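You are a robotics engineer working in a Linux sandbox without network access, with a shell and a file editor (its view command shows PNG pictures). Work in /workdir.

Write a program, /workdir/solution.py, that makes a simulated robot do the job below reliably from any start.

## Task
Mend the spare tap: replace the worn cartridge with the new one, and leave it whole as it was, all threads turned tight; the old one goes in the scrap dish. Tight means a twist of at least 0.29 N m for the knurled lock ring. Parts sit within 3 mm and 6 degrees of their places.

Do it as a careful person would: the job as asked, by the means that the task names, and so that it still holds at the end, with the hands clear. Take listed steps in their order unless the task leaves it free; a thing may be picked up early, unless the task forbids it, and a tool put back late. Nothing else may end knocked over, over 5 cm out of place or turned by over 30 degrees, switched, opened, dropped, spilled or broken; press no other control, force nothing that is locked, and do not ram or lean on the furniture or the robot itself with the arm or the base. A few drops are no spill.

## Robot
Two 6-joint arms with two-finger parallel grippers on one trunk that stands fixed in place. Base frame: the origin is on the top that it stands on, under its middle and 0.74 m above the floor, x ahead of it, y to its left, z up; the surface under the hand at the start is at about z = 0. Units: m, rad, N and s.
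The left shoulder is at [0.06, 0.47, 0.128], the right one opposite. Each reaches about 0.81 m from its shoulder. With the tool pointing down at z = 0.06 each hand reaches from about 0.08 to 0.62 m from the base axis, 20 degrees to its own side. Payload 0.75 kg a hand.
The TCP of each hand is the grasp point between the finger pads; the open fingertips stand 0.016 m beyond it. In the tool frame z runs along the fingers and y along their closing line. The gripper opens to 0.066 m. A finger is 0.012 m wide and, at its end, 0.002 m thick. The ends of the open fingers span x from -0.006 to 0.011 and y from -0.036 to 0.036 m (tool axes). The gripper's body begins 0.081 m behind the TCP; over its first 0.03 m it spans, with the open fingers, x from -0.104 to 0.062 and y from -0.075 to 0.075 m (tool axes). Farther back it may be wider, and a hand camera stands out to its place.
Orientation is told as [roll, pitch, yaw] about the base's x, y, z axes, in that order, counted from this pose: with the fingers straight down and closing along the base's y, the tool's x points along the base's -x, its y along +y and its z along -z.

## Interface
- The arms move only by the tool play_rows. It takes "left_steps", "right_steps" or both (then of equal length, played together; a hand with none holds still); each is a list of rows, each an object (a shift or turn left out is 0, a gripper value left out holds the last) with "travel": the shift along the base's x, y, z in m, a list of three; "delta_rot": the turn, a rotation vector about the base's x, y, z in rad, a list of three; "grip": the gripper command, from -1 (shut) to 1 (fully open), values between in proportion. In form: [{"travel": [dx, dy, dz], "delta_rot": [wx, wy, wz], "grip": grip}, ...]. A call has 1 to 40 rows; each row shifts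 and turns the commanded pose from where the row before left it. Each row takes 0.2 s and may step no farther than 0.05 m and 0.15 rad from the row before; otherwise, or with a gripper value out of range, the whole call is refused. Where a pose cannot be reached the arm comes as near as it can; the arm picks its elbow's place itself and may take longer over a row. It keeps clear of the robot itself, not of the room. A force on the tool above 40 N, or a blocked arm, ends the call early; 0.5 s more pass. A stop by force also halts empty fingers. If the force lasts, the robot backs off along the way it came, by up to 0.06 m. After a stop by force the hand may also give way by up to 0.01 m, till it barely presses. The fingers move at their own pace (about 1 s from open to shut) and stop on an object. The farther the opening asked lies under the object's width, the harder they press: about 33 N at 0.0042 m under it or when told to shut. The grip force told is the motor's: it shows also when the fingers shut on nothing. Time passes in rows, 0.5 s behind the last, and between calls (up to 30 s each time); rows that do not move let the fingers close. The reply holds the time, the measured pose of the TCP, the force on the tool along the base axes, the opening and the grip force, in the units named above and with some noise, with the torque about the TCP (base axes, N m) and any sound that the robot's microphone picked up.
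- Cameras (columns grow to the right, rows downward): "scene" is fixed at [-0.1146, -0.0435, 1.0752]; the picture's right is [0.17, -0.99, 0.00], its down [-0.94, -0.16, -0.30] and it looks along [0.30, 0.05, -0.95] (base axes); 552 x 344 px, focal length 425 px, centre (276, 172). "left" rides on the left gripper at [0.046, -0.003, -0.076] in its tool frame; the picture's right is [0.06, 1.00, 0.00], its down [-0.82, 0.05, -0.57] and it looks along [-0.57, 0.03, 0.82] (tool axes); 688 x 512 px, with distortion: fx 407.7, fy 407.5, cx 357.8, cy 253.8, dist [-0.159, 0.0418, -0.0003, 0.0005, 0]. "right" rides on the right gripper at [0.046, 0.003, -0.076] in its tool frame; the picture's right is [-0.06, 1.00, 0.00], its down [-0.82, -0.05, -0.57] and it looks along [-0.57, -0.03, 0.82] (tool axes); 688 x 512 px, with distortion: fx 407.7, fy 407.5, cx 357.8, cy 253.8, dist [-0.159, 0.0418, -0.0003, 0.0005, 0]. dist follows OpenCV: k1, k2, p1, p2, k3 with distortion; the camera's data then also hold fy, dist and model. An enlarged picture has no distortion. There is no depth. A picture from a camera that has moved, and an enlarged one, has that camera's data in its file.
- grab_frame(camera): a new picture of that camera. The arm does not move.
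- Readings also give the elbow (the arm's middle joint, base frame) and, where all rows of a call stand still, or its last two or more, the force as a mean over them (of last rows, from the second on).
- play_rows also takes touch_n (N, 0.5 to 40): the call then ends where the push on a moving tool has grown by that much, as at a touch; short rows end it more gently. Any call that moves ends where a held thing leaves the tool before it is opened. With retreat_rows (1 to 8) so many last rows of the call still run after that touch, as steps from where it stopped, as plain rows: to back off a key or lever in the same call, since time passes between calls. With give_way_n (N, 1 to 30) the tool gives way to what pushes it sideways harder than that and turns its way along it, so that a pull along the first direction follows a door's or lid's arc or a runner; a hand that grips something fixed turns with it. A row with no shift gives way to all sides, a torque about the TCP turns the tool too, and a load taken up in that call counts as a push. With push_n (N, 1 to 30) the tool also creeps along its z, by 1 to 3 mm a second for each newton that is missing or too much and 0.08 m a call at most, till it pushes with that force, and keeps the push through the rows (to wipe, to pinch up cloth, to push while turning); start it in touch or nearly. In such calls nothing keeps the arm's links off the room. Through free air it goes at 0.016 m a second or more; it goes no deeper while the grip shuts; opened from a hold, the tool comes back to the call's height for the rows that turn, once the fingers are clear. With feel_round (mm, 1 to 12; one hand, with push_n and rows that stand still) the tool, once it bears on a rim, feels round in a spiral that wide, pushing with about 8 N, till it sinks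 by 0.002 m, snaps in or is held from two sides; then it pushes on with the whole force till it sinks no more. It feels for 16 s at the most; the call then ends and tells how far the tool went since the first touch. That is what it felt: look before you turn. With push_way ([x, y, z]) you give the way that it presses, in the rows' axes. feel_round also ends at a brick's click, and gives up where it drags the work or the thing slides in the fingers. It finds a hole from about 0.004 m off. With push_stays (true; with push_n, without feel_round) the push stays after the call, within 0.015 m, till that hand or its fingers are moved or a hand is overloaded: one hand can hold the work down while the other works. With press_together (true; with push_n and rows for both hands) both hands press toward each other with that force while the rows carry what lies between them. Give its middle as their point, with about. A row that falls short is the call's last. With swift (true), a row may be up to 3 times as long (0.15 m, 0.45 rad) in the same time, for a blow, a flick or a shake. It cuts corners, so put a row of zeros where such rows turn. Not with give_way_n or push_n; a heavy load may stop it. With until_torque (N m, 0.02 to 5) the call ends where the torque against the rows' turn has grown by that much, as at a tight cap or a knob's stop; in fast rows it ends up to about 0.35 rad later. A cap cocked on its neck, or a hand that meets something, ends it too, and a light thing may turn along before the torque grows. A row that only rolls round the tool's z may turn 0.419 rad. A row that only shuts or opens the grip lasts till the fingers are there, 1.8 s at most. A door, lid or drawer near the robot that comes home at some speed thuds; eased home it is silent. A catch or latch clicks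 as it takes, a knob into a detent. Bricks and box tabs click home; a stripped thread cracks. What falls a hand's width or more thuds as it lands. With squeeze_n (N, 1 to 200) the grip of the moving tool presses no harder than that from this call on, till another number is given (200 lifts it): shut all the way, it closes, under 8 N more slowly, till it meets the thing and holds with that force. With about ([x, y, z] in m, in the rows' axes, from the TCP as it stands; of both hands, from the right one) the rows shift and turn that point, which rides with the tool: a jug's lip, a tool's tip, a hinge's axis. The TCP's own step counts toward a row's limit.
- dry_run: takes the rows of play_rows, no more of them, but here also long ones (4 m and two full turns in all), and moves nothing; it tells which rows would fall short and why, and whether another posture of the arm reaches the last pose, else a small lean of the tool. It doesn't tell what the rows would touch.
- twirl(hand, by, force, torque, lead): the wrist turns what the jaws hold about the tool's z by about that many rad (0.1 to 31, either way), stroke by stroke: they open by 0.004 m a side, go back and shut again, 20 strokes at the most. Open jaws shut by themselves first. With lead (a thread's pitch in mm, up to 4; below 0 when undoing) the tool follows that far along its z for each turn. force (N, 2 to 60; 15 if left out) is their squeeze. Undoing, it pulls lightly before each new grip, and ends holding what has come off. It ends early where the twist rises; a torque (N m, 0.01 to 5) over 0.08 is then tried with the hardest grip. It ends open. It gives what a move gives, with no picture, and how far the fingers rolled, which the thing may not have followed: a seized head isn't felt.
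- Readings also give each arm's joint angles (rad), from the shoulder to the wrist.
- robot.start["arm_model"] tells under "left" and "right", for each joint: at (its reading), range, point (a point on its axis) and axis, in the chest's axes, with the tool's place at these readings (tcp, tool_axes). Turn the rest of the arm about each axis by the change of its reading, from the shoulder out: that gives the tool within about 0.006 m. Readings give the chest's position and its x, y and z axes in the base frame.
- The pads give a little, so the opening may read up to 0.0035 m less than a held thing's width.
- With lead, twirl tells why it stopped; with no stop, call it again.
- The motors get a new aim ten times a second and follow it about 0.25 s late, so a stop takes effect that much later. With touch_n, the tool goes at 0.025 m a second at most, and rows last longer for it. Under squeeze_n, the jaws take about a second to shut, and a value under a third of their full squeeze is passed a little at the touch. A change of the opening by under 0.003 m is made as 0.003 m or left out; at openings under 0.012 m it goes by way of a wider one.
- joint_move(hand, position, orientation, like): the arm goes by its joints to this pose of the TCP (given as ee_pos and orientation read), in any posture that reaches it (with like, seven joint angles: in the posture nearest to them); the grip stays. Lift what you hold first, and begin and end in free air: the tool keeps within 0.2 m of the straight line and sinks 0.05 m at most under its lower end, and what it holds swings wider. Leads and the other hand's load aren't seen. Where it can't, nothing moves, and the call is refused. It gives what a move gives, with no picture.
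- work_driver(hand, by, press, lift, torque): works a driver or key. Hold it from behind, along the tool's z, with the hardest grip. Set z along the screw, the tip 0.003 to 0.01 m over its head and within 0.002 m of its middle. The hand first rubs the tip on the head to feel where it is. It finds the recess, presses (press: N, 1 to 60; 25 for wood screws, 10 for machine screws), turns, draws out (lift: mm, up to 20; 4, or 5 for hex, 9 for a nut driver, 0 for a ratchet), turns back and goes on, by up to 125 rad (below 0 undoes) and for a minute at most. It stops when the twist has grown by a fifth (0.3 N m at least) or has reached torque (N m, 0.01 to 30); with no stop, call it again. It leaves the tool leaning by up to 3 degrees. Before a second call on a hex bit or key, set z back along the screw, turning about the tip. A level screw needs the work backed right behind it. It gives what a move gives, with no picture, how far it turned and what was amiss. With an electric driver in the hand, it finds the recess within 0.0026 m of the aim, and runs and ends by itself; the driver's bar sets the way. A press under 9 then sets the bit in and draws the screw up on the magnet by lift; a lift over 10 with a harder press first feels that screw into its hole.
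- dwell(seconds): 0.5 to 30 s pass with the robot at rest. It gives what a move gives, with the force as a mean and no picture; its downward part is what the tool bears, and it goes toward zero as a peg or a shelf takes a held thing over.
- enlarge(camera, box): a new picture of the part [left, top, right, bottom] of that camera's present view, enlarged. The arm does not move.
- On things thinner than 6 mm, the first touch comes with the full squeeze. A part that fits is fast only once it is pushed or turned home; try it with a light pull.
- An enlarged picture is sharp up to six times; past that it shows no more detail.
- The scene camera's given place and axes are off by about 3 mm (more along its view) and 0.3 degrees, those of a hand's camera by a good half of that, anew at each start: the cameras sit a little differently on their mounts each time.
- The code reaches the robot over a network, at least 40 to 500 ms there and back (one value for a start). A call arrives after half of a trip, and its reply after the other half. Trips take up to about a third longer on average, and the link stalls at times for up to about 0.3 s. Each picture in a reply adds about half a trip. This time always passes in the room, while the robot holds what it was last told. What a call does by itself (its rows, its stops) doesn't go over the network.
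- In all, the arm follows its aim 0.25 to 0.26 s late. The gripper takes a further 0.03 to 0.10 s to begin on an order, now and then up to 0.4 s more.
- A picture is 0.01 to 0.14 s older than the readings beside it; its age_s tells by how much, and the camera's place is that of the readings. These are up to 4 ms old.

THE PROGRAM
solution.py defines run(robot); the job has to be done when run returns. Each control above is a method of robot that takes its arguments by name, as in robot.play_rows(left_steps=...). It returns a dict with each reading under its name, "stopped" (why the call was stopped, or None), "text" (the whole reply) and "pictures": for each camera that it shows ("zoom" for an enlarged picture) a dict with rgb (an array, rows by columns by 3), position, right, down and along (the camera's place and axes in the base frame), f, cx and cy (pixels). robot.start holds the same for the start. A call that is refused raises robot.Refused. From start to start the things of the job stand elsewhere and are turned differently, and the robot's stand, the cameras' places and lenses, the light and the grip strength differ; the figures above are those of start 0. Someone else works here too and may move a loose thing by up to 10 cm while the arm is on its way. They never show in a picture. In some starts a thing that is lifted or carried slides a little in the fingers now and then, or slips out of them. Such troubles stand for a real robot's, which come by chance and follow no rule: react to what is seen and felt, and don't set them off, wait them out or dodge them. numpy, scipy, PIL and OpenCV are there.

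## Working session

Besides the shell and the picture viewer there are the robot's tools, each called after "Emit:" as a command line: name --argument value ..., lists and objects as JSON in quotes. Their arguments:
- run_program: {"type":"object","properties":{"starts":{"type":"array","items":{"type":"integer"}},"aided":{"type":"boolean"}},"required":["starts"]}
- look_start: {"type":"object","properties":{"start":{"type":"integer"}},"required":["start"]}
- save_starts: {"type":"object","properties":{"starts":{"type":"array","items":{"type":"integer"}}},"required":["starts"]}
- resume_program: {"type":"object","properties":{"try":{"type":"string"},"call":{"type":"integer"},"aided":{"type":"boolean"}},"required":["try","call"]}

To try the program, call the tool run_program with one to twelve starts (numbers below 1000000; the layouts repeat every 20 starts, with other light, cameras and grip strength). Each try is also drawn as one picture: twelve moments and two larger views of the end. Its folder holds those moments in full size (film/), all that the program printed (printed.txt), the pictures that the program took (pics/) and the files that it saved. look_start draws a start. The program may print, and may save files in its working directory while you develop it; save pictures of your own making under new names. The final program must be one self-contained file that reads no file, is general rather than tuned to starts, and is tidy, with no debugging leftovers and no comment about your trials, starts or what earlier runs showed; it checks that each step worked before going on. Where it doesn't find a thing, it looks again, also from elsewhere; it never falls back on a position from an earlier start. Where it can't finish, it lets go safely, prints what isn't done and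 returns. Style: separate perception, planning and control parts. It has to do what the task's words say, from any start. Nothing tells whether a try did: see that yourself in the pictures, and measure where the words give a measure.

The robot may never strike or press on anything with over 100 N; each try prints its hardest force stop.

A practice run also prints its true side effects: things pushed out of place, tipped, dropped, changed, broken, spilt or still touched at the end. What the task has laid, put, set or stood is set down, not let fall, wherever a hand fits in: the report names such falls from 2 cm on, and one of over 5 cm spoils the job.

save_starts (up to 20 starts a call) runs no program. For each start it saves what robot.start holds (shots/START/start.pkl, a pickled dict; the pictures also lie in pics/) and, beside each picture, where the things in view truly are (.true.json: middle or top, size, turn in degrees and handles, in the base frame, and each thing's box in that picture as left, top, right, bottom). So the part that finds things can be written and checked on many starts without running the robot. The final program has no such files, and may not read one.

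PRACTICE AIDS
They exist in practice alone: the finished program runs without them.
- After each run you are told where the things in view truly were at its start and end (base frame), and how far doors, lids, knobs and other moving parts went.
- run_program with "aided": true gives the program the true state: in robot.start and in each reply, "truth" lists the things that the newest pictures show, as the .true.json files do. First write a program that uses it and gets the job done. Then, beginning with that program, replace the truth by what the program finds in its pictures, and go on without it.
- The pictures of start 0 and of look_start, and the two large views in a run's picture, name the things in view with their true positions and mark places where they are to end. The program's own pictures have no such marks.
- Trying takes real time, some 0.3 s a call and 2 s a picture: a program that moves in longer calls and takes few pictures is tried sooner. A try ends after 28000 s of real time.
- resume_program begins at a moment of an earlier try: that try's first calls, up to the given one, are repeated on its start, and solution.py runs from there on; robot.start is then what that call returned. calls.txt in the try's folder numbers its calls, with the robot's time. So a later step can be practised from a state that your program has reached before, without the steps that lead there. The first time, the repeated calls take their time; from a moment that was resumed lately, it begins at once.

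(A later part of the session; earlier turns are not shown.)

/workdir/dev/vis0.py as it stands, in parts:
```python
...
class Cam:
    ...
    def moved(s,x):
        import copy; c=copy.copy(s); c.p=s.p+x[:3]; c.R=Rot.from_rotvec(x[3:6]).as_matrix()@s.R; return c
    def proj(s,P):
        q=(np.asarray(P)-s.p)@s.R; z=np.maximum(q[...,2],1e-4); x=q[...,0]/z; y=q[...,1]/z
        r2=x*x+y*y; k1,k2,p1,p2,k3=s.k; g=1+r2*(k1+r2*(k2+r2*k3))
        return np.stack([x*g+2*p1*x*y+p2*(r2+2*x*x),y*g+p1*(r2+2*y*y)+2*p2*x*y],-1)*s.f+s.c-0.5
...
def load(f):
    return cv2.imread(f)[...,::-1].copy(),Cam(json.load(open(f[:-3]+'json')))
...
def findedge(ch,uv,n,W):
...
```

View /workdir/pics/z1.png

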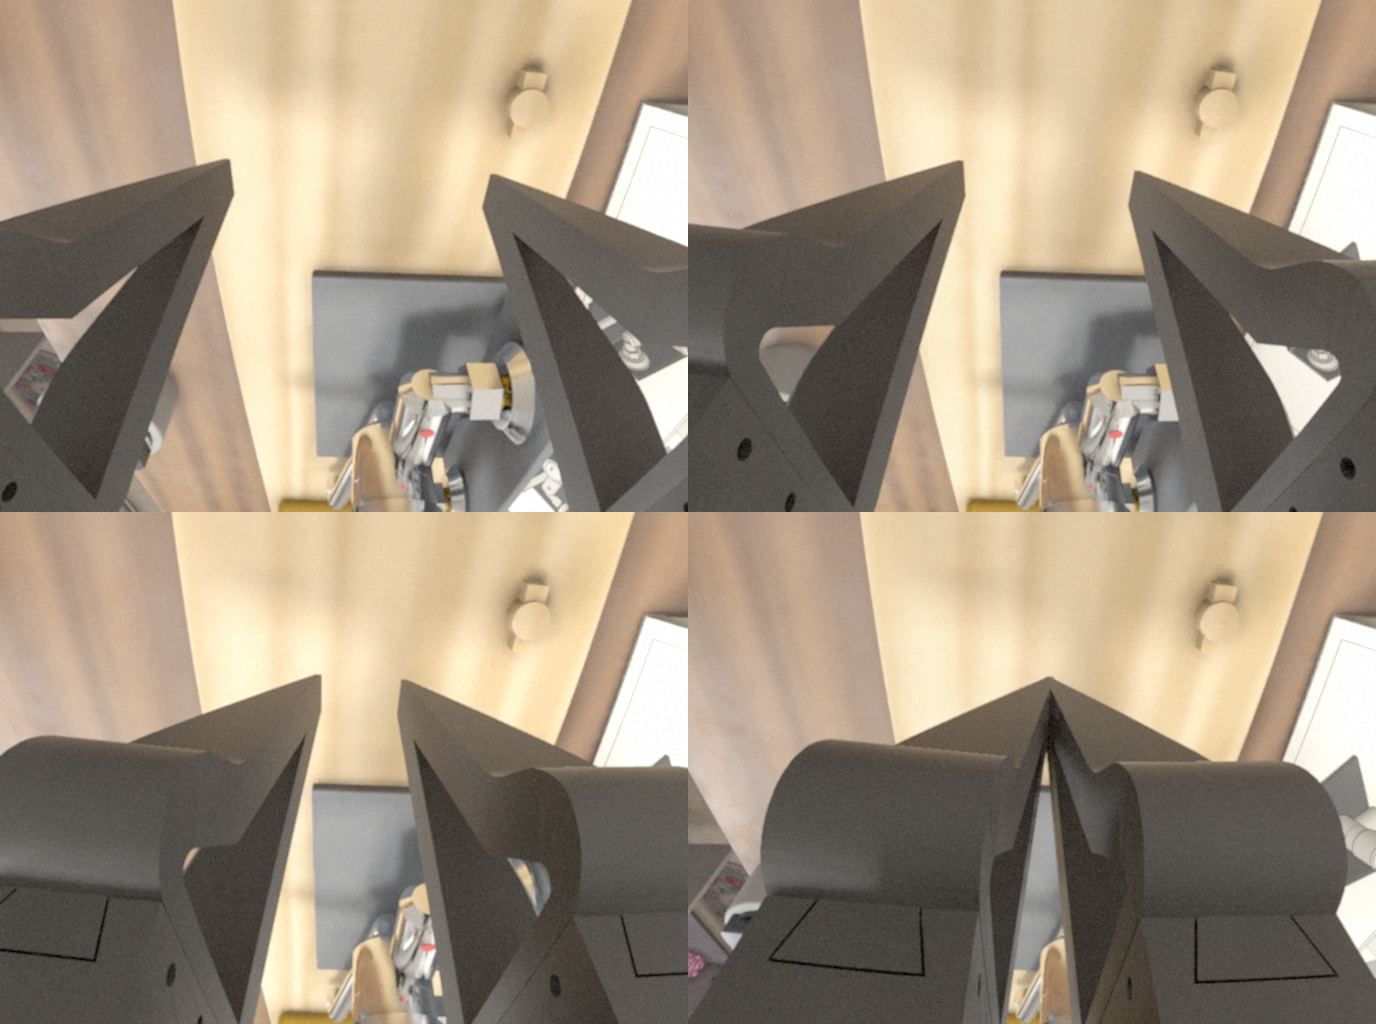

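```bash
cd /workdir/dev; cat > fing.py <<'E'
from vis0 import *
R0=np.diag([-1.,1.,-1.])
def toolcam(cam,p,o):
    R=Rot.from_euler('xyz',o).as_matrix()@R0
    import copy;c=copy.copy(cam);c.p=R.T@(cam.p-p);c.R=R.T@cam.R;return c
acc={'left':[],'right':[]}
for i in range(20):
    s=pickle.load(open(f'../shots/{i}/start.pkl','rb'))
    for h in acc:
        c=toolcam(Cam(s['pictures'][h]),s[h+'_ee_pos'],s[h+'_orientation']);acc[h].append(np.r_[c.p*1000,Rot.from_matrix(c.R).as_rotvec(degrees=True),c.f,c.c,c.k[:2]])
for h in acc: print(h,np.mean(acc[h],0),np.std(acc[h],0))
def nominal(h,cam):
    import copy;c=copy.copy(cam);m=np.mean(acc[h],0);c.p=m[:3]/1000;c.R=Rot.from_rotvec(m[3:6],degrees=True).as_matrix();return c
# finger: A1 (outer top), A (inner top corner), B (inner low corner), far ends
P0=np.array([6,34.5,16, 14,48,-2, 6,33,16, -6,33,16, -6,33,-5],float)
def model(P,w):
    A1,F1,A,B,F3=P.reshape(5,3)/1000;out=[];T=[];O=[]
    for s in (-1,1):
        m=np.array([1,s,1]);sh=np.array([0,s*(w-0.066)/2,0])
        for a,b,o,n in ((A1,F1,[1,0,1],12),(A,B,[0,-1,0],8),(B,F3,[-0.3,-1,0],12)):
            out.append(np.linspace(a,b,n+4)[2:-2]*m+sh);T.append(np.tile((b-a)*m,(n,1)));O.append(np.tile(o*m,(n,1)))
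    return np.vstack(out),np.vstack(T),np.vstack(O)
def meas(rgb,cam,P,w,W):
    ch=cv2.GaussianBlur(rgb[...,0].astype(np.float32),(0,0),0.8)
    X,T,O=model(P,w);uv=cam.proj(X);t=cam.proj(X+1e-3*T)-uv;n=np.stack([-t[:,1],t[:,0]],1);n/=np.linalg.norm(n,axis=1)[:,None]
    n*=np.sign(((cam.proj(X+1e-4*O)-uv)*n).sum(1))[:,None];off,m=findedge(ch,uv,n,W)
    return uv+off[:,None]*n,n,(m>12)*1.
data=[]
for k,r in enumerate(('005_start0','005_start12')):
    for f,w in zip(sorted(glob.glob(f'../runs/{r}/pics/*left.png'))[1:4],(0.0659,0.0429,0.0201)):
        rgb,cam=load(f);data.append((k,rgb,nominal('left',cam),w))
P=P0.copy();x=np.zeros((2,3))
free=[1,3,4,9,12,13]
for W in (25,20,12,6,3,3):
    ob=[meas(rgb,cam.moved(np.r_[x[k],0,0,0]),P,w,W) for k,rgb,cam,w in data]
    def F(v):
        Q=P0.copy();Q[free]=v[6:]
        return np.concatenate([((cam.moved(np.r_[v[3*k:3*k+3]/1000,0,0,0]).proj(model(Q,w)[0])-o[0])*o[1]).sum(1)*o[2] for (k,rgb,cam,w),o in zip(data,ob)]+[(v[6:]-P0[free])*0.05])
    s=least_squares(F,np.r_[x.ravel()*1000,P[free]],loss='cauchy',f_scale=W/4);x=s.x[:6].reshape(2,3)/1000;P[free]=s.x[6:]
    print(P,x.ravel()*1000,np.median(abs(s.fun)))
res=[]
for i in range(20):
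    s=pickle.load(open(f'../shots/{i}/start.pkl','rb'))
    for h in acc:
        cam=nominal(h,Cam(s['pictures'][h]));y=np.zeros(3)
        for W in (20,12,6,3,3):
            o=meas(s['pictures'][h]['rgb'],cam.moved(np.r_[y/1000,0,0,0]),P,0.0659,W)
            r=least_squares(lambda y:((cam.moved(np.r_[y/1000,0,0,0]).proj(model(P,0.0659)[0])-o[0])*o[1]).sum(1)*o[2],y,loss='cauchy',f_scale=W/4);y=r.x
        res.append(np.r_[y,o[2].sum(),np.percentile(abs(r.fun),80)])
res=np.array(res);g=(res[:,3]>40)&(res[:,4]<0.6);print(g.sum(),res[g].mean(0),res[g].std(0));print(res[:8])
E
python3 fing.py
```

```text
left [ 46.55  -2.86 -76.11 -28.08 -26.48  83.62 407.7  407.5  357.8  253.8   -0.16   0.04] [0.42 0.52 0.12 0.06 0.07 0.07 0.   0.   0.   0.   0.   0.  ]
right [ 46.4    2.88 -76.5  -26.86 -28.55  90.21 407.7  407.5  357.8  253.8   -0.16   0.04] [0.6  0.69 0.09 0.07 0.08 0.06 0.   0.   0.   0.   0.   0.  ]
[  6.     3.52  16.     7.27  42.97  -2.     6.    33.    16.    -5.09  33.    16.   -10.77  34.76  -5.  ] [-1.12 -0.46 -2.06 -2.92  0.86  1.21] 0.44755045128557536
[   6.   -110.24   16.    -21.7   122.33   -2.      6.     33.     16.    -25.33   33.     16.    -32.11   34.84   -5.  ] [-22.01  -0.46  -2.72 -23.56   0.88   1.27] 0.10996925757723969
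[  6.   -58.71  16.    -5.71  47.96  -2.     6.    33.    16.   -17.98  33.    16.   -24.73  34.78  -5.  ] [-14.76  -0.46  -2.8  -16.36   0.86   0.51] 0.011725406084656997
[ 6.   34.82 16.   11.9  51.46 -2.    6.   33.   16.   -1.78 33.   16.   -8.52 34.78 -5.  ] [ 1.44 -0.46 -2.87 -0.09  0.88  1.06] 0.0
[  6.    18.08  16.     7.41  33.92  -2.     6.    33.    16.    -5.54  33.    16.   -12.31  34.8   -5.  ] [-2.29 -0.47 -2.87 -3.88  0.88  1.05] 0.04818912575492125
[  6.    34.5   16.    14.    48.    -2.     6.    33.    16.    -3.4   33.    16.   -10.16  34.79  -5.  ] [-0.19 -0.46 -2.91 -1.71  0.88  1.13] 0.02753287804052308
19 [-1.45 -0.07  0.28 43.21  0.2 ] [1.46 0.77 1.58 1.76 0.08]
[[-0.   -0.49 -3.   43.    0.15]
 [-0.82 -1.7  -2.12 40.    0.13]
 [ 0.12 -1.07 -0.81 40.    0.27]
 [-0.99  0.64  1.86 33.    0.13]
 [-3.52 -0.18  0.95 42.    0.34]
 [-0.08  0.69 -0.89 37.    0.17]
 [-1.11  0.75 -0.78 41.    0.12]
 [-2.95 -0.59  3.16 43.    0.33]]
```

```bash
cd /workdir/dev; python3 - <<'E'
import re
s=open('fing.py').read()
s=s.replace("data=[]\n","""cam=nominal('left',Cam(pickle.load(open('../shots/0/start.pkl','rb'))['pictures']['left'])).moved(np.array([0,-0.00046,-0.0029,0,0,0]))
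N=[];D=[]
for w,a,b in ((0.0659,(225,159),(0,222)),(0.0201,(318,163),(130,229)),(0.0,(361,165),(207,233))):
    r=cam.ray([a,b]);n=np.cross(*r);n/=np.linalg.norm(n);N.append(n);D.append(n@(cam.p+[0,(w-0.066)/2,0]))
N=np.array(N);D=np.array(D)
for z in (0.016,0.004):
    xy=np.linalg.lstsq(N[:,:2],D-N[:,2]*z,rcond=None)[0];print(z,xy*1000)
    P0[(0 if z>0.01 else 3):(3 if z>0.01 else 6)]=[xy[0]*1000,-xy[1]*1000,z*1000]
data=[]
""",1).replace("-6,33,16, -6,33,-5]","-3.4,33,16, -10.2,34.8,-5]").replace("(25,20,12,6,3,3)","(12,8,6,3,3)")
open('fing.py','w').write(s)
E
python3 fing.py | tail -16
```

```text
0.016 [  7.45 -31.71]
0.004 [  9.73 -37.33]
[ 7.45 33.39 16.    9.66 39.97  4.    6.   33.   16.   -2.9  33.   16.   -9.74 34.86 -5.  ] [ 0.4  -0.45 -2.86 -1.12  0.87  1.05] 0.16142351797961704
[ 7.45 34.56 16.    9.84 39.82  4.    6.   33.   16.   -2.64 33.   16.   -9.4  34.79 -5.  ] [ 0.61 -0.46 -2.89 -0.99  0.9   1.06] 0.1698990886801306
[ 7.45 34.52 16.    9.86 39.75  4.    6.   33.   16.   -2.61 33.   16.   -9.41 34.79 -5.  ] [ 0.61 -0.46 -2.89 -0.98  0.89  1.04] 0.1541175477837724
[ 7.45 34.48 16.    9.86 39.72  4.    6.   33.   16.   -2.62 33.   16.   -9.44 34.79 -5.  ] [ 0.6  -0.46 -2.88 -1.01  0.89  1.05] 0.13952067704825735
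[ 7.45 34.52 16.    9.83 39.84  4.    6.   33.   16.   -2.62 33.   16.   -9.42 34.79 -5.  ] [ 0.61 -0.46 -2.88 -0.99  0.89  1.06] 0.1431143133677557
38 [-0.71  0.04  0.12 55.18  0.25] [1.49 0.88 1.49 4.67 0.12]
[[ 0.66 -0.49 -3.11 62.    0.15]
 [-0.15 -1.71 -2.24 51.    0.21]
 [ 0.84 -1.09 -0.8  53.    0.27]
 [-0.34  0.65  1.69 41.    0.21]
 [-2.9  -0.19  0.72 54.    0.15]
 [ 0.52  0.67 -1.   57.    0.24]
 [-0.42  0.78 -0.88 58.    0.37]
 [-2.32 -0.58  2.84 54.    0.32]]
```

```bash
mkdir -p /workdir/src && cd /workdir/src && cat > 00_head.py <<'E'
"""Replace the cartridge of the spare tap.

The tap is taken apart from the top down, the cartridges are swapped and the
parts go back on in the order of the leaflet.

All places are given in the bench frame: its origin lies on the table under the
tap's axis, x points to the tap's back plate, y along the board to the pegs, z up.
"""
import copy
from dataclasses import dataclass

import cv2
import numpy as np
from scipy.spatial.transform import Rotation

MM = 0.001
UP = np.array([0.0, 0.0, 1.0])
FINGERS_DOWN = np.diag([-1.0, 1.0, -1.0])


class Failure(Exception):
    """A step that cannot be finished."""


def mm(*values):
    return np.array(values, float) * MM


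def unit(vectors):
    return vectors / (np.linalg.norm(vectors, axis=-1, keepdims=True) + 1e-12)


def turn(rotvec):
    return cv2.Rodrigues(np.array(rotvec, float))[0]


def rotvec_of(matrix):
    return Rotation.from_matrix(matrix).as_rotvec()


def wrap(angle, period=2 * np.pi):
    return (angle + period / 2) % period - period / 2


@dataclass
class Pose:
    """A place p and the axes R (as columns) of a frame."""
    p: np.ndarray
    R: np.ndarray

    def __matmul__(self, other):
        return Pose(self.p + self.R @ other.p, self.R @ other.R)

    def inverse(self):
        return Pose(-self.R.T @ self.p, self.R.T)

    def apply(self, points):
        return np.asarray(points) @ self.R.T + self.p

    def moved(self, twist):
        """Shifted by twist[:3] and turned about its own place by twist[3:]."""
        return Pose(self.p + twist[:3], turn(twist[3:]) @ self.R)

    def shifted(self, shift):
        return Pose(self.p + shift, self.R)

    def twist_to(self, other):
        return np.r_[other.p - self.p, rotvec_of(other.R @ self.R.T)]

    @property
    def yaw(self):
        return np.arctan2(-self.R[0, 1], self.R[1, 1])

    @property
    def tilt(self):
        return np.arccos(min(1.0, abs(self.R[2, 2])))


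def upright(place, yaw=0.0):
    return Pose(np.array(place, float), turn(yaw * UP))


def tool_pose(place, yaw):
    """The tool at a place with its fingers straight down."""
    return Pose(np.array(place, float), turn(yaw * UP) @ FINGERS_DOWN)


E
cat > 20_camera.py <<'E'
# =============================================================================
# Perception
# =============================================================================

class Picture:
    """An image with its lens, and the camera's pose as the robot reads it."""

    def __init__(self, data):
        self.rgb = cv2.GaussianBlur(np.asarray(data["rgb"], np.float32), (0, 0), 0.8)
        self.size = np.array(self.rgb.shape[1::-1])
        u, _, vt = np.linalg.svd(np.array([data["right"], data["down"], data["along"]], float).T)
        self.pose = Pose(np.array(data["position"], float), u @ vt)
        self.focal = np.array([data["f"], data.get("fy", data["f"])], float)
        self.centre = np.array([data["cx"], data["cy"]], float) - 0.5
        self.dist = np.array(data.get("dist", np.zeros(5)), float)
        self.mask = np.ones(self.rgb.shape[:2], bool)

    def at(self, pose):
        """The same picture with its camera put at another pose."""
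        other = copy.copy(self)
        other.pose = pose
        return other

    def project(self, points):
        local = (np.asarray(points) - self.pose.p) @ self.pose.R
        xy = local[..., :2] / np.maximum(local[..., 2:], 1e-3)
        x, y = xy[..., 0], xy[..., 1]
        r2 = np.minimum(x * x + y * y, 2.0)
        k1, k2, p1, p2, k3 = self.dist
        gain = 1 + r2 * (k1 + r2 * (k2 + r2 * k3))
        u = x * gain + 2 * p1 * x * y + p2 * (r2 + 2 * x * x)
        v = y * gain + p1 * (r2 + 2 * y * y) + 2 * p2 * x * y
        return np.stack([u, v], -1) * self.focal + self.centre

    def shows(self, pixels, margin=5):
        """Which pixels lie in the picture and are not behind the fingers."""
        inside = ((pixels > margin) & (pixels < self.size - margin - 1)).all(-1)
        index = np.where(inside[..., None], pixels, 0).astype(int)
        return inside & self.mask[index[..., 1], index[..., 0]]

    def normals(self, points, tangents, outward):
        """Pixels of edge points, and the edges' normals in the picture."""
        pixels = self.project(points)
        along = unit(self.project(points + 1e-4 * tangents) - pixels)
        normal = np.stack([-along[..., 1], along[..., 0]], -1)
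        side = ((self.project(points + 1e-4 * outward) - pixels) * normal).sum(-1, keepdims=True)
        return pixels, normal * np.sign(side)


def sample(image, pixels):
    """Bilinear values of an image at pixels of any array shape."""
    flat = np.asarray(pixels, np.float32).reshape(-1, 2)
    count, width = len(flat), 1024
    grid = np.zeros((count // width + 1, width, 2), np.float32)
    grid.reshape(-1, 2)[:count] = flat
    values = cv2.remap(image, grid, None, cv2.INTER_LINEAR, borderMode=cv2.BORDER_REPLICATE)
    return values.reshape((-1,) + image.shape[2:])[:count].reshape(pixels.shape[:-1] + image.shape[2:])


def find_edges(image, pixels, normals, reach):
    """Offset and strength of the best edge within reach along each normal.

    In a one-channel image the edge must rise along the normal; in a colour
    image any change of colour counts.
    """
    steps = np.arange(-reach - 1.5, reach + 1.51, 0.5)
    along = np.stack([-normals[:, 1], normals[:, 0]], 1)
    grid = (pixels[:, None, None] + steps[None, :, None, None] * normals[:, None, None]
            + np.arange(-2.0, 2.1)[None, None, :, None] * along[:, None, None])
    profile = sample(image, grid).mean(2)
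    rise = profile[:, 4:] - profile[:, :-4]
    if rise.ndim == 3:
        rise = np.linalg.norm(rise, axis=2)
    steps = steps[3:-3]
    before, middle, after = rise[:, :-2], rise[:, 1:-1], rise[:, 2:]
    peaks = np.where((middle >= before) & (middle >= after), middle, 0)
    best = (np.sqrt(np.maximum(peaks, 0)) * np.exp(-0.5 * (steps / reach) ** 2)).argmax(1)
    pick = np.arange(len(pixels)), best
    bend = np.minimum(before[pick] - 2 * middle[pick] + after[pick], -1e-6)
    return steps[best] + 0.5 * np.clip(0.5 * (before[pick] - after[pick]) / bend, -1, 1), peaks[pick]


@dataclass
class Edges:
    """Points on edges, with the edges' directions and the side that is brighter."""
    points: np.ndarray
    tangents: np.ndarray
    outward: np.ndarray

    @staticmethod
    def line(start, end, outward, count):
        points = np.linspace(start, end, count + 2)[1:-1]
        return Edges(points, np.tile(unit(end - start), (count, 1)), np.tile(np.array(outward, float), (count, 1)))

    @staticmethod
    def circle(radius, height, count, sign=1):
        angles = (np.arange(count) + 0.5) * 2 * np.pi / count
        radial = np.stack([np.cos(angles), np.sin(angles), 0 * angles], 1)
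        return Edges(radius * radial + height * UP, np.cross(UP, radial), sign * radial)

    @staticmethod
    def join(groups):
        return Edges(*(np.vstack([getattr(g, name) for g in groups]) for name in ("points", "tangents", "outward")))

    def __getitem__(self, keep):
        return Edges(self.points[keep], self.tangents[keep], self.outward[keep])

    def __len__(self):
        return len(self.points)

    def placed(self, pose):
        return Edges(pose.apply(self.points), self.tangents @ pose.R.T, self.outward @ pose.R.T)

    def match(self, picture, image, reach, least):
        """The edge points that were found, with their pixels and normals."""
        pixels, normals = picture.normals(self.points, self.tangents, self.outward)
        offset, strength = find_edges(image, pixels, normals, reach)
        found = (strength > least) & picture.shows(pixels)
        return found, (pixels + offset[:, None] * normals)[found], normals[found]


def robust_fit(residual, x, information, scale, rounds=3):
    """Gauss-Newton with Cauchy weights and a prior at zero; gives x and the data's information."""
    for _ in range(rounds):
        r = residual(x)
        jacobian = np.array([(residual(x + 1e-6 * e) - r) / 1e-6 for e in np.eye(len(x))]).T
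        weighted = jacobian.T / (1 + (r / scale) ** 2)
        normal = weighted @ jacobian
        x = x - np.linalg.solve(normal + information, weighted @ r + information @ x)
    return x, normal


def hidden(points, eye, capsules):
    """Which points lie behind one of the capsules (start, end, radius) as seen from eye."""
    blocked = np.zeros(len(points), bool)
    sight = points[:, None] + (eye - points)[:, None] * np.linspace(0.01, 0.98, 60)[:, None]
    for start, end, radius in capsules:
        axis = end - start
        share = np.clip((sight - start) @ axis / (axis @ axis + 1e-12), 0, 1)
        blocked |= np.linalg.norm(sight - start - share[..., None] * axis, axis=2).min(1) < radius
    return blocked


E
cat > 10_model.py <<'E'
# =============================================================================
# Shapes of the bench, the parts and the fingers
# =============================================================================

BOARD_TOP = 9 * MM
BOARD_X, BOARD_Y = mm(-115, 85), 335 * MM
PLATE_X, PLATE_Y, PLATE_TOP = mm(-55, 70.4), 111.1 * MM, 14 * MM
WALL_FRONT, WALL_TOP = 66.2 * MM, 108.1 * MM
BODY_DOTS = {"red": mm(12.5, 60.7, 85.5), "blue": mm(12.5, -60.7, 85.5)}
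PEGS = (mm(45, 215, 0), mm(45, 285, 0))

# The tap's body, pipes and spout as capsules: (start, end, radius).
TAP_BODY = [(mm(0, 0, 50), mm(0, 0, 110), 31 * MM), (mm(13, -75, 66), mm(13, 75, 66), 23 * MM),
            (mm(13, 75, 66), mm(50, 75, 66), 22 * MM), (mm(13, -75, 66), mm(50, -75, 66), 22 * MM),
            (mm(0, 0, 38), mm(-35, -155, 38), 14 * MM)]

# A finger at full opening, in the tool frame: three edges at its tip with their free sides.
FULL_OPENING = 66 * MM
FINGER_REACH = 16 * MM
FINGER_EDGES = ((mm(8.15, 34.5, 16.1), mm(10.55, 39.8, 4.1), (1, 0, 1)),
                (mm(6.7, 33, 16.1), mm(-1.9, 33, 16.1), (0, -1, 0)),
                (mm(-1.9, 33, 16.1), mm(-8.7, 34.8, -4.9), (-0.3, -1, 0)))
# Corners of two convex pieces that cover a finger and its carriage in the hand's picture.
FINGER_HULLS = (mm((8, 33, 17), (8, 36, 17), (-3, 33, 17), (-22, 34, -40), (20, 66, -44), (0, 66, -44)),
                mm((20, 37, -44), (20, 66, -44), (-22, 34, -40), (10, 66, -62), (-22, 34, -62)))


E
cat > 21_bench.py <<'E'
def bench_edges(eye):
    """The outlines of the board and of the tap's plate as they show from eye."""
    def point(x, y, z):
        return np.array([x, y, z])

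    front = BOARD_TOP if eye[0] < PLATE_X[0] else PLATE_TOP
    lines = [Edges.line(point(PLATE_X[0], -PLATE_Y, front), point(PLATE_X[0], PLATE_Y, front), (-1, 0, 0), 40)]
    if eye[0] < PLATE_X[1]:
        lines.append(Edges.line(point(PLATE_X[1], -PLATE_Y, WALL_TOP), point(PLATE_X[1], PLATE_Y, WALL_TOP),
                                (1, 0, 0), 30))
    for side in (1, -1):
        y, outside = side * PLATE_Y, side * eye[1] > PLATE_Y
        z, x = (BOARD_TOP, PLATE_X[1]) if outside else (PLATE_TOP, WALL_FRONT)
        lines += [Edges.line(point(PLATE_X[0], y, z), point(0.05, y, z), (0, side, 0), 24),
                  Edges.line(point(x, y, 0.02), point(x, y, WALL_TOP), (outside, side * (not outside), 0), 12),
                  Edges.line(point(BOARD_X[0], side * BOARD_Y, BOARD_TOP), point(BOARD_X[1], side * BOARD_Y, BOARD_TOP),
                             (0, -side, 0), 30)]
    for x, inward in zip(BOARD_X, (1, -1)):
        lines.append(Edges.line(point(x, -BOARD_Y, BOARD_TOP), point(x, BOARD_Y, BOARD_TOP), (inward, 0, 0), 90))
    return Edges.join(lines)


def behind_wall(points, eye):
    share = (PLATE_X[1] - 2 * MM - points[:, 0]) / (eye[0] - points[:, 0] + 1e-9)
    crossing = points + (eye - points) * share[:, None]
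    return ((share > 0) & (share < 1) & (abs(points[:, 0] - PLATE_X[1]) > 5 * MM)
            & (abs(crossing[:, 1]) < PLATE_Y + 4 * MM) & (crossing[:, 2] < WALL_TOP + 3 * MM))


def visible_bench(picture, obstacles):
    eye = picture.pose.p
    edges = bench_edges(eye)
    edges = edges[picture.shows(picture.project(edges.points))]
    return edges[~(hidden(edges.points, eye, TAP_BODY + obstacles) | behind_wall(edges.points, eye))]


def colour_map(rgb, colour):
    """How strongly each pixel has the named colour."""
    r, g, b = rgb[..., 0], rgb[..., 1], rgb[..., 2]
    return {"red": r - g - 0.8 * abs(g - b), "blue": b - r}[colour]


def find_dots(picture, colour):
    """Middles of the small round blobs of a colour."""
    strength = colour_map(picture.rgb, colour)
    count, labels, stats, _ = cv2.connectedComponentsWithStats((strength > 25).astype(np.uint8))
    dots = []
    for label in range(1, count):
        x, y, w, h, area = stats[label]
        if not (15 <= area <= 1500 and area > 0.6 * w * h and max(w, h) < 2.2 * min(w, h)):
            continue
        window = slice(max(y - 3, 0), y + h + 3), slice(max(x - 3, 0), x + w + 3)
        blob = labels[window] == label
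        level = strength[window] / np.percentile(strength[window][blob], 80)
        weight = np.clip((level - 0.35) / 0.3, 0, 1) * cv2.dilate(blob.astype(np.uint8), np.ones((5, 5)))
        moments = cv2.moments(weight.astype(np.float32))
        dots.append([window[1].start + moments["m10"] / moments["m00"],
                     window[0].start + moments["m01"] / moments["m00"]])
    return np.array(dots).reshape(-1, 2)


def edge_score(picture, slopes, edges):
    """How well edges agree with the picture's gradient."""
    pixels, normals = picture.normals(edges.points, edges.tangents, edges.outward)
    rise = (sample(slopes, pixels) * normals).sum(-1)
    return (np.tanh(rise) * picture.shows(pixels)).sum(-1)


def slopes_of(image, blur):
    """Gradient of the smoothed log image, scaled so that a clear edge gives about 1."""
    smooth = cv2.GaussianBlur(np.log(image + 10), (0, 0), blur)
    return np.dstack(np.gradient(smooth)[::-1]) * blur * 6


@dataclass
class CameraFit:
    twist: np.ndarray
    information: np.ndarray
    inliers: int
    share: float


def refine_camera(picture, twist, covariance, obstacles, dots, reaches):
    """Moves the camera from picture.pose till the bench's edges and dots fit."""
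    image, prior = picture.rgb[..., 0].copy(), np.linalg.inv(covariance)
    for reach in reaches:
        view = picture.at(picture.pose.moved(twist))
        edges = visible_bench(view, obstacles)
        if len(edges) < 12:
            return CameraFit(twist, np.zeros((6, 6)), 0, 0.0)
        found, pixels, normals = edges.match(view, image, reach, 8)
        points = edges.points[found]
        for colour, place in BODY_DOTS.items():
            pixel = view.project(place)
            misses = np.linalg.norm(dots[colour] - pixel, axis=1)
            if len(misses) and misses.min() < reach and view.shows(pixel, 10):
                points = np.vstack([points, place, place])
                pixels = np.vstack([pixels] + 2 * [dots[colour][misses.argmin()]])
                normals = np.vstack([normals, 2 * np.eye(2)])

        def residual(x):
            return ((picture.at(picture.pose.moved(x)).project(points) - pixels) * normals).sum(1)

        twist, information = robust_fit(residual, twist, prior, reach / 4)
    inliers = int((abs(residual(twist)) < 0.8).sum())
    return CameraFit(twist, information, inliers, inliers / len(edges))


def fit_camera(picture, covariance, obstacles):
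    """The correction of a camera's expected pose that the bench in its picture asks for."""
    dots = {colour: find_dots(picture, colour) for colour in BODY_DOTS}
    best = refine_camera(picture, np.zeros(6), covariance, obstacles, dots, (8, 4, 3, 2))
    if np.sqrt(np.trace(covariance[3:, 3:])) < 0.015 and best.share > 0.7:
        return best
    slopes, edges = slopes_of(picture.rgb[..., 0], 5), bench_edges(picture.pose.p)
    edges = edges[~hidden(edges.points, picture.pose.p, TAP_BODY + obstacles)][::2]
    twists = np.random.default_rng(0).multivariate_normal(np.zeros(6), covariance, 2500)
    scores = np.array([edge_score(picture.at(picture.pose.moved(t)), slopes, edges) for t in twists])
    fits = [refine_camera(picture, twists[i], covariance, obstacles, dots, (16, 8, 4, 3, 2))
            for i in np.argsort(-scores)[:8]]
    return max([best] + fits, key=lambda f: f.inliers - 0.5 * f.twist @ np.linalg.solve(covariance, f.twist))


def find_bench(picture):
    """The bench frame in the robot's frame, from a picture of the scene camera, or None."""
    cell, half = 5 * MM, 72
    xs, ys = np.arange(-0.35, 0.95, cell), np.arange(-0.8, 0.8, cell)
    ground = np.stack(np.meshgrid(xs, ys, [BOARD_TOP], indexing="ij"), -1)[:, :, 0]
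    pixels = picture.project(ground)
    slopes = slopes_of(sample(picture.rgb[..., 0].copy(), pixels), 1.3)[..., ::-1]
    size = np.linalg.norm(slopes, axis=2, keepdims=True)
    slopes = (slopes * np.tanh(size) / (size + 1e-6) * picture.shows(pixels, 2)[..., None]).astype(np.float32)
    outline = bench_edges(np.zeros(3))
    outline = outline[outline.points[:, 2] <= PLATE_TOP]
    guesses = []
    for yaw in np.radians(np.arange(-180, 180, 1.5)):
        edges = outline.placed(upright(np.zeros(3), yaw))
        stamp = np.zeros((2 * half + 1, 2 * half + 1, 2), np.float32)
        np.add.at(stamp, tuple((np.round(edges.points[:, :2] / cell).astype(int) + half).T), edges.outward[:, :2])
        _, score, _, (j, i) = cv2.minMaxLoc(cv2.matchTemplate(slopes, stamp, cv2.TM_CCORR))
        guesses.append((score, upright([xs[i + half], ys[j + half], 0], yaw)))
    dots = {colour: np.zeros((0, 2)) for colour in BODY_DOTS}
    covariance = np.diag([0.03] * 3 + [0.03] * 3) ** 2
    best, best_fit = None, None
    for _, bench in sorted(guesses, key=lambda g: -g[0])[:4]:
        view = picture.at(bench.inverse() @ picture.pose)
        fit = refine_camera(view, np.zeros(6), covariance, [], dots, (5, 3, 2, 2))
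        if fit.inliers > (best_fit.inliers if best_fit else 130):
            best, best_fit = view.pose.moved(fit.twist), fit
    if best is None:
        return None
    bench = picture.pose @ best.inverse()
    return upright(bench.p * [1, 1, 0], bench.yaw)


def finger_edges(opening):
    lines = []
    for side in (1, -1):
        mirror, shift = np.array([1, side, 1]), np.array([0, side * (opening - FULL_OPENING) / 2, 0])
        for start, end, outward in FINGER_EDGES:
            lines.append(Edges.line(start * mirror + shift, end * mirror + shift, outward * mirror, 14)[1:-1])
    return Edges.join(lines)


def fit_mount(picture, opening):
    """The camera's true pose on the tool, from the fingertips; picture.pose is the stated one."""
    image, edges, shift = picture.rgb[..., 0].copy(), finger_edges(opening), np.zeros(3)
    for reach in (20, 12, 6, 3, 3):
        found, pixels, normals = edges.match(picture.at(picture.pose.shifted(shift)), image, reach, 12)

        def residual(x):
            return ((picture.at(picture.pose.shifted(x)).project(edges.points[found]) - pixels) * normals).sum(1)

        shift, information = robust_fit(residual, shift, np.eye(3) / (3 * MM) ** 2, reach / 4)
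    good = (abs(residual(shift)) < 0.7).sum() > 0.6 * len(edges)
    return picture.pose.shifted(shift) if good and np.linalg.eigvalsh(information)[0] > (0.3 * MM) ** -2 else None


def finger_mask(picture, opening):
    """The pixels that the fingers leave free; picture.pose is the camera's pose on the tool."""
    covered = np.zeros(picture.mask.shape, np.uint8)
    for side in (1, -1):
        for corners in FINGER_HULLS:
            corners = (corners + [0, (opening - FULL_OPENING) / 2, 0]) * [1, side, 1]
            pixels = np.clip(picture.project(corners), -3000, 3000)
            cv2.fillConvexPoly(covered, cv2.convexHull(pixels.astype(np.int32)), 1)
    return cv2.dilate(covered, np.ones((9, 9), np.uint8)) == 0


E
cd ../dev; cat > lib.py <<'E'
import glob,json,pickle,os,sys,time
for _f in sorted(glob.glob('/workdir/src/[0-8]*.py')): exec(compile(open(_f).read(),_f,'exec'))
np.set_printoptions(precision=2,suppress=True,linewidth=200)
def loadpic(f):
    d=json.load(open(f[:-3]+'json')); d['rgb']=cv2.imread(f)[...,::-1]; return Picture(d)
def bgr(p): return np.ascontiguousarray(np.clip(p.rgb,0,255).astype(np.uint8)[...,::-1])
def draw(im,uv,col=(0,255,0),r=1):
    for u in np.reshape(uv,(-1,2)):
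        if np.isfinite(u).all() and abs(u).max()<4000: cv2.circle(im,(int(u[0]*8+.5),int(u[1]*8+.5)),int(r*8),col,-1,cv2.LINE_AA,3)
def sheet(ims,cols,f='/workdir/pics/z1.png',scale=1):
    ims=[cv2.resize(i,None,fx=scale,fy=scale,interpolation=cv2.INTER_AREA if scale<1 else cv2.INTER_CUBIC) for i in ims]
    H=max(i.shape[0] for i in ims);W=max(i.shape[1] for i in ims)
    ims=[np.pad(i,((0,H-i.shape[0]),(0,W-i.shape[1]),(0,0))) for i in ims]
    while len(ims)%cols: ims.append(ims[0]*0)
    cv2.imwrite(f,np.vstack([np.hstack(ims[i:i+cols]) for i in range(0,len(ims),cols)]))
E
cat > t1.py <<'E'
from lib import *
for i in range(20):
    s=pickle.load(open(f'../shots/{i}/start.pkl','rb')); t=time.time()
    b=find_bench(Picture(s['pictures']['scene']))
    print(i,None if b is None else (b.p*1000,round(np.degrees(b.yaw),2)),round(time.time()-t,1),end='; ')
ims=[]
for f,w in zip(sorted(glob.glob('../runs/005_start0/pics/*left.png'))[1:],(0.0659,0.0429,0.0201,0)):
    p=loadpic(f); p=p.at(Pose(mm(46.55,-2.86,-76.11),turn(np.radians([-28.08,-26.48,83.62]))))
    m=fit_mount(p,w); print(m and m.p*1000)
    if m: M=m
    im=bgr(p); im[~finger_mask(p.at(M),w)]+=np.uint8([60,0,0]); ims.append(im)
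sheet(ims,4,scale=0.5)
E
python3 t1.py
```

```text
0 (array([225.51,  30.82,   0.  ]), np.float64(-0.26)) 0.9; 1 None 0.9; 2 (array([224.14,  31.28,  -0.  ]), np.float64(-0.3)) 0.9; 3 (array([220.65,  28.97,  -0.  ]), np.float64(0.01)) 0.9; 4 (array([221.81,  27.15,  -0.  ]), np.float64(-0.14)) 0.9; 5 (array([225.02,  27.15,  -0.  ]), np.float64(-0.08)) 0.9; 6 (array([225.51,  33.99,  -0.  ]), np.float64(0.09)) 0.9; 7 (array([229.56,  26.16,  -0.  ]), np.float64(-0.09)) 0.9; 8 (array([224.03,  29.34,  -0.  ]), np.float64(0.31)) 0.9; 9 (array([223.32,  30.9 ,  -0.  ]), np.float64(-0.14)) 0.8; 10 (array([226.59,  35.81,  -0.  ]), np.float64(-0.23)) 0.8; 11 (array([174.44, -14.02,   0.  ]), np.float64(0.04)) 0.8; 12 (array([222.47,  29.06,   0.  ]), np.float64(-0.17)) 0.8; 13 (array([212.64,  29.36,  -0.  ]), np.float64(0.21)) 0.8; 14 (array([173.26, -16.96,  -0.  ]), np.float64(0.15)) 0.9; 15 (array([223.69,  29.9 ,   0.  ]), np.float64(0.02)) 0.9; 16 (array([176.03, -25.65,   0.  ]), np.float64(-0.02)) 0.9; 17 (array([229.83,  28.51,   0.  ]), np.float64(0.06)) 0.9; 18 (array([180.98, -18.45,  -0.  ]), np.float64(-0.32)) 0.9; 19 (array([226.05,  24.88,  -0.  ]), np.float64(0.17)) 0.9; [ 47.87  -3.33 -78.91]
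[ 47.83  -3.29 -78.81]
None
None
```

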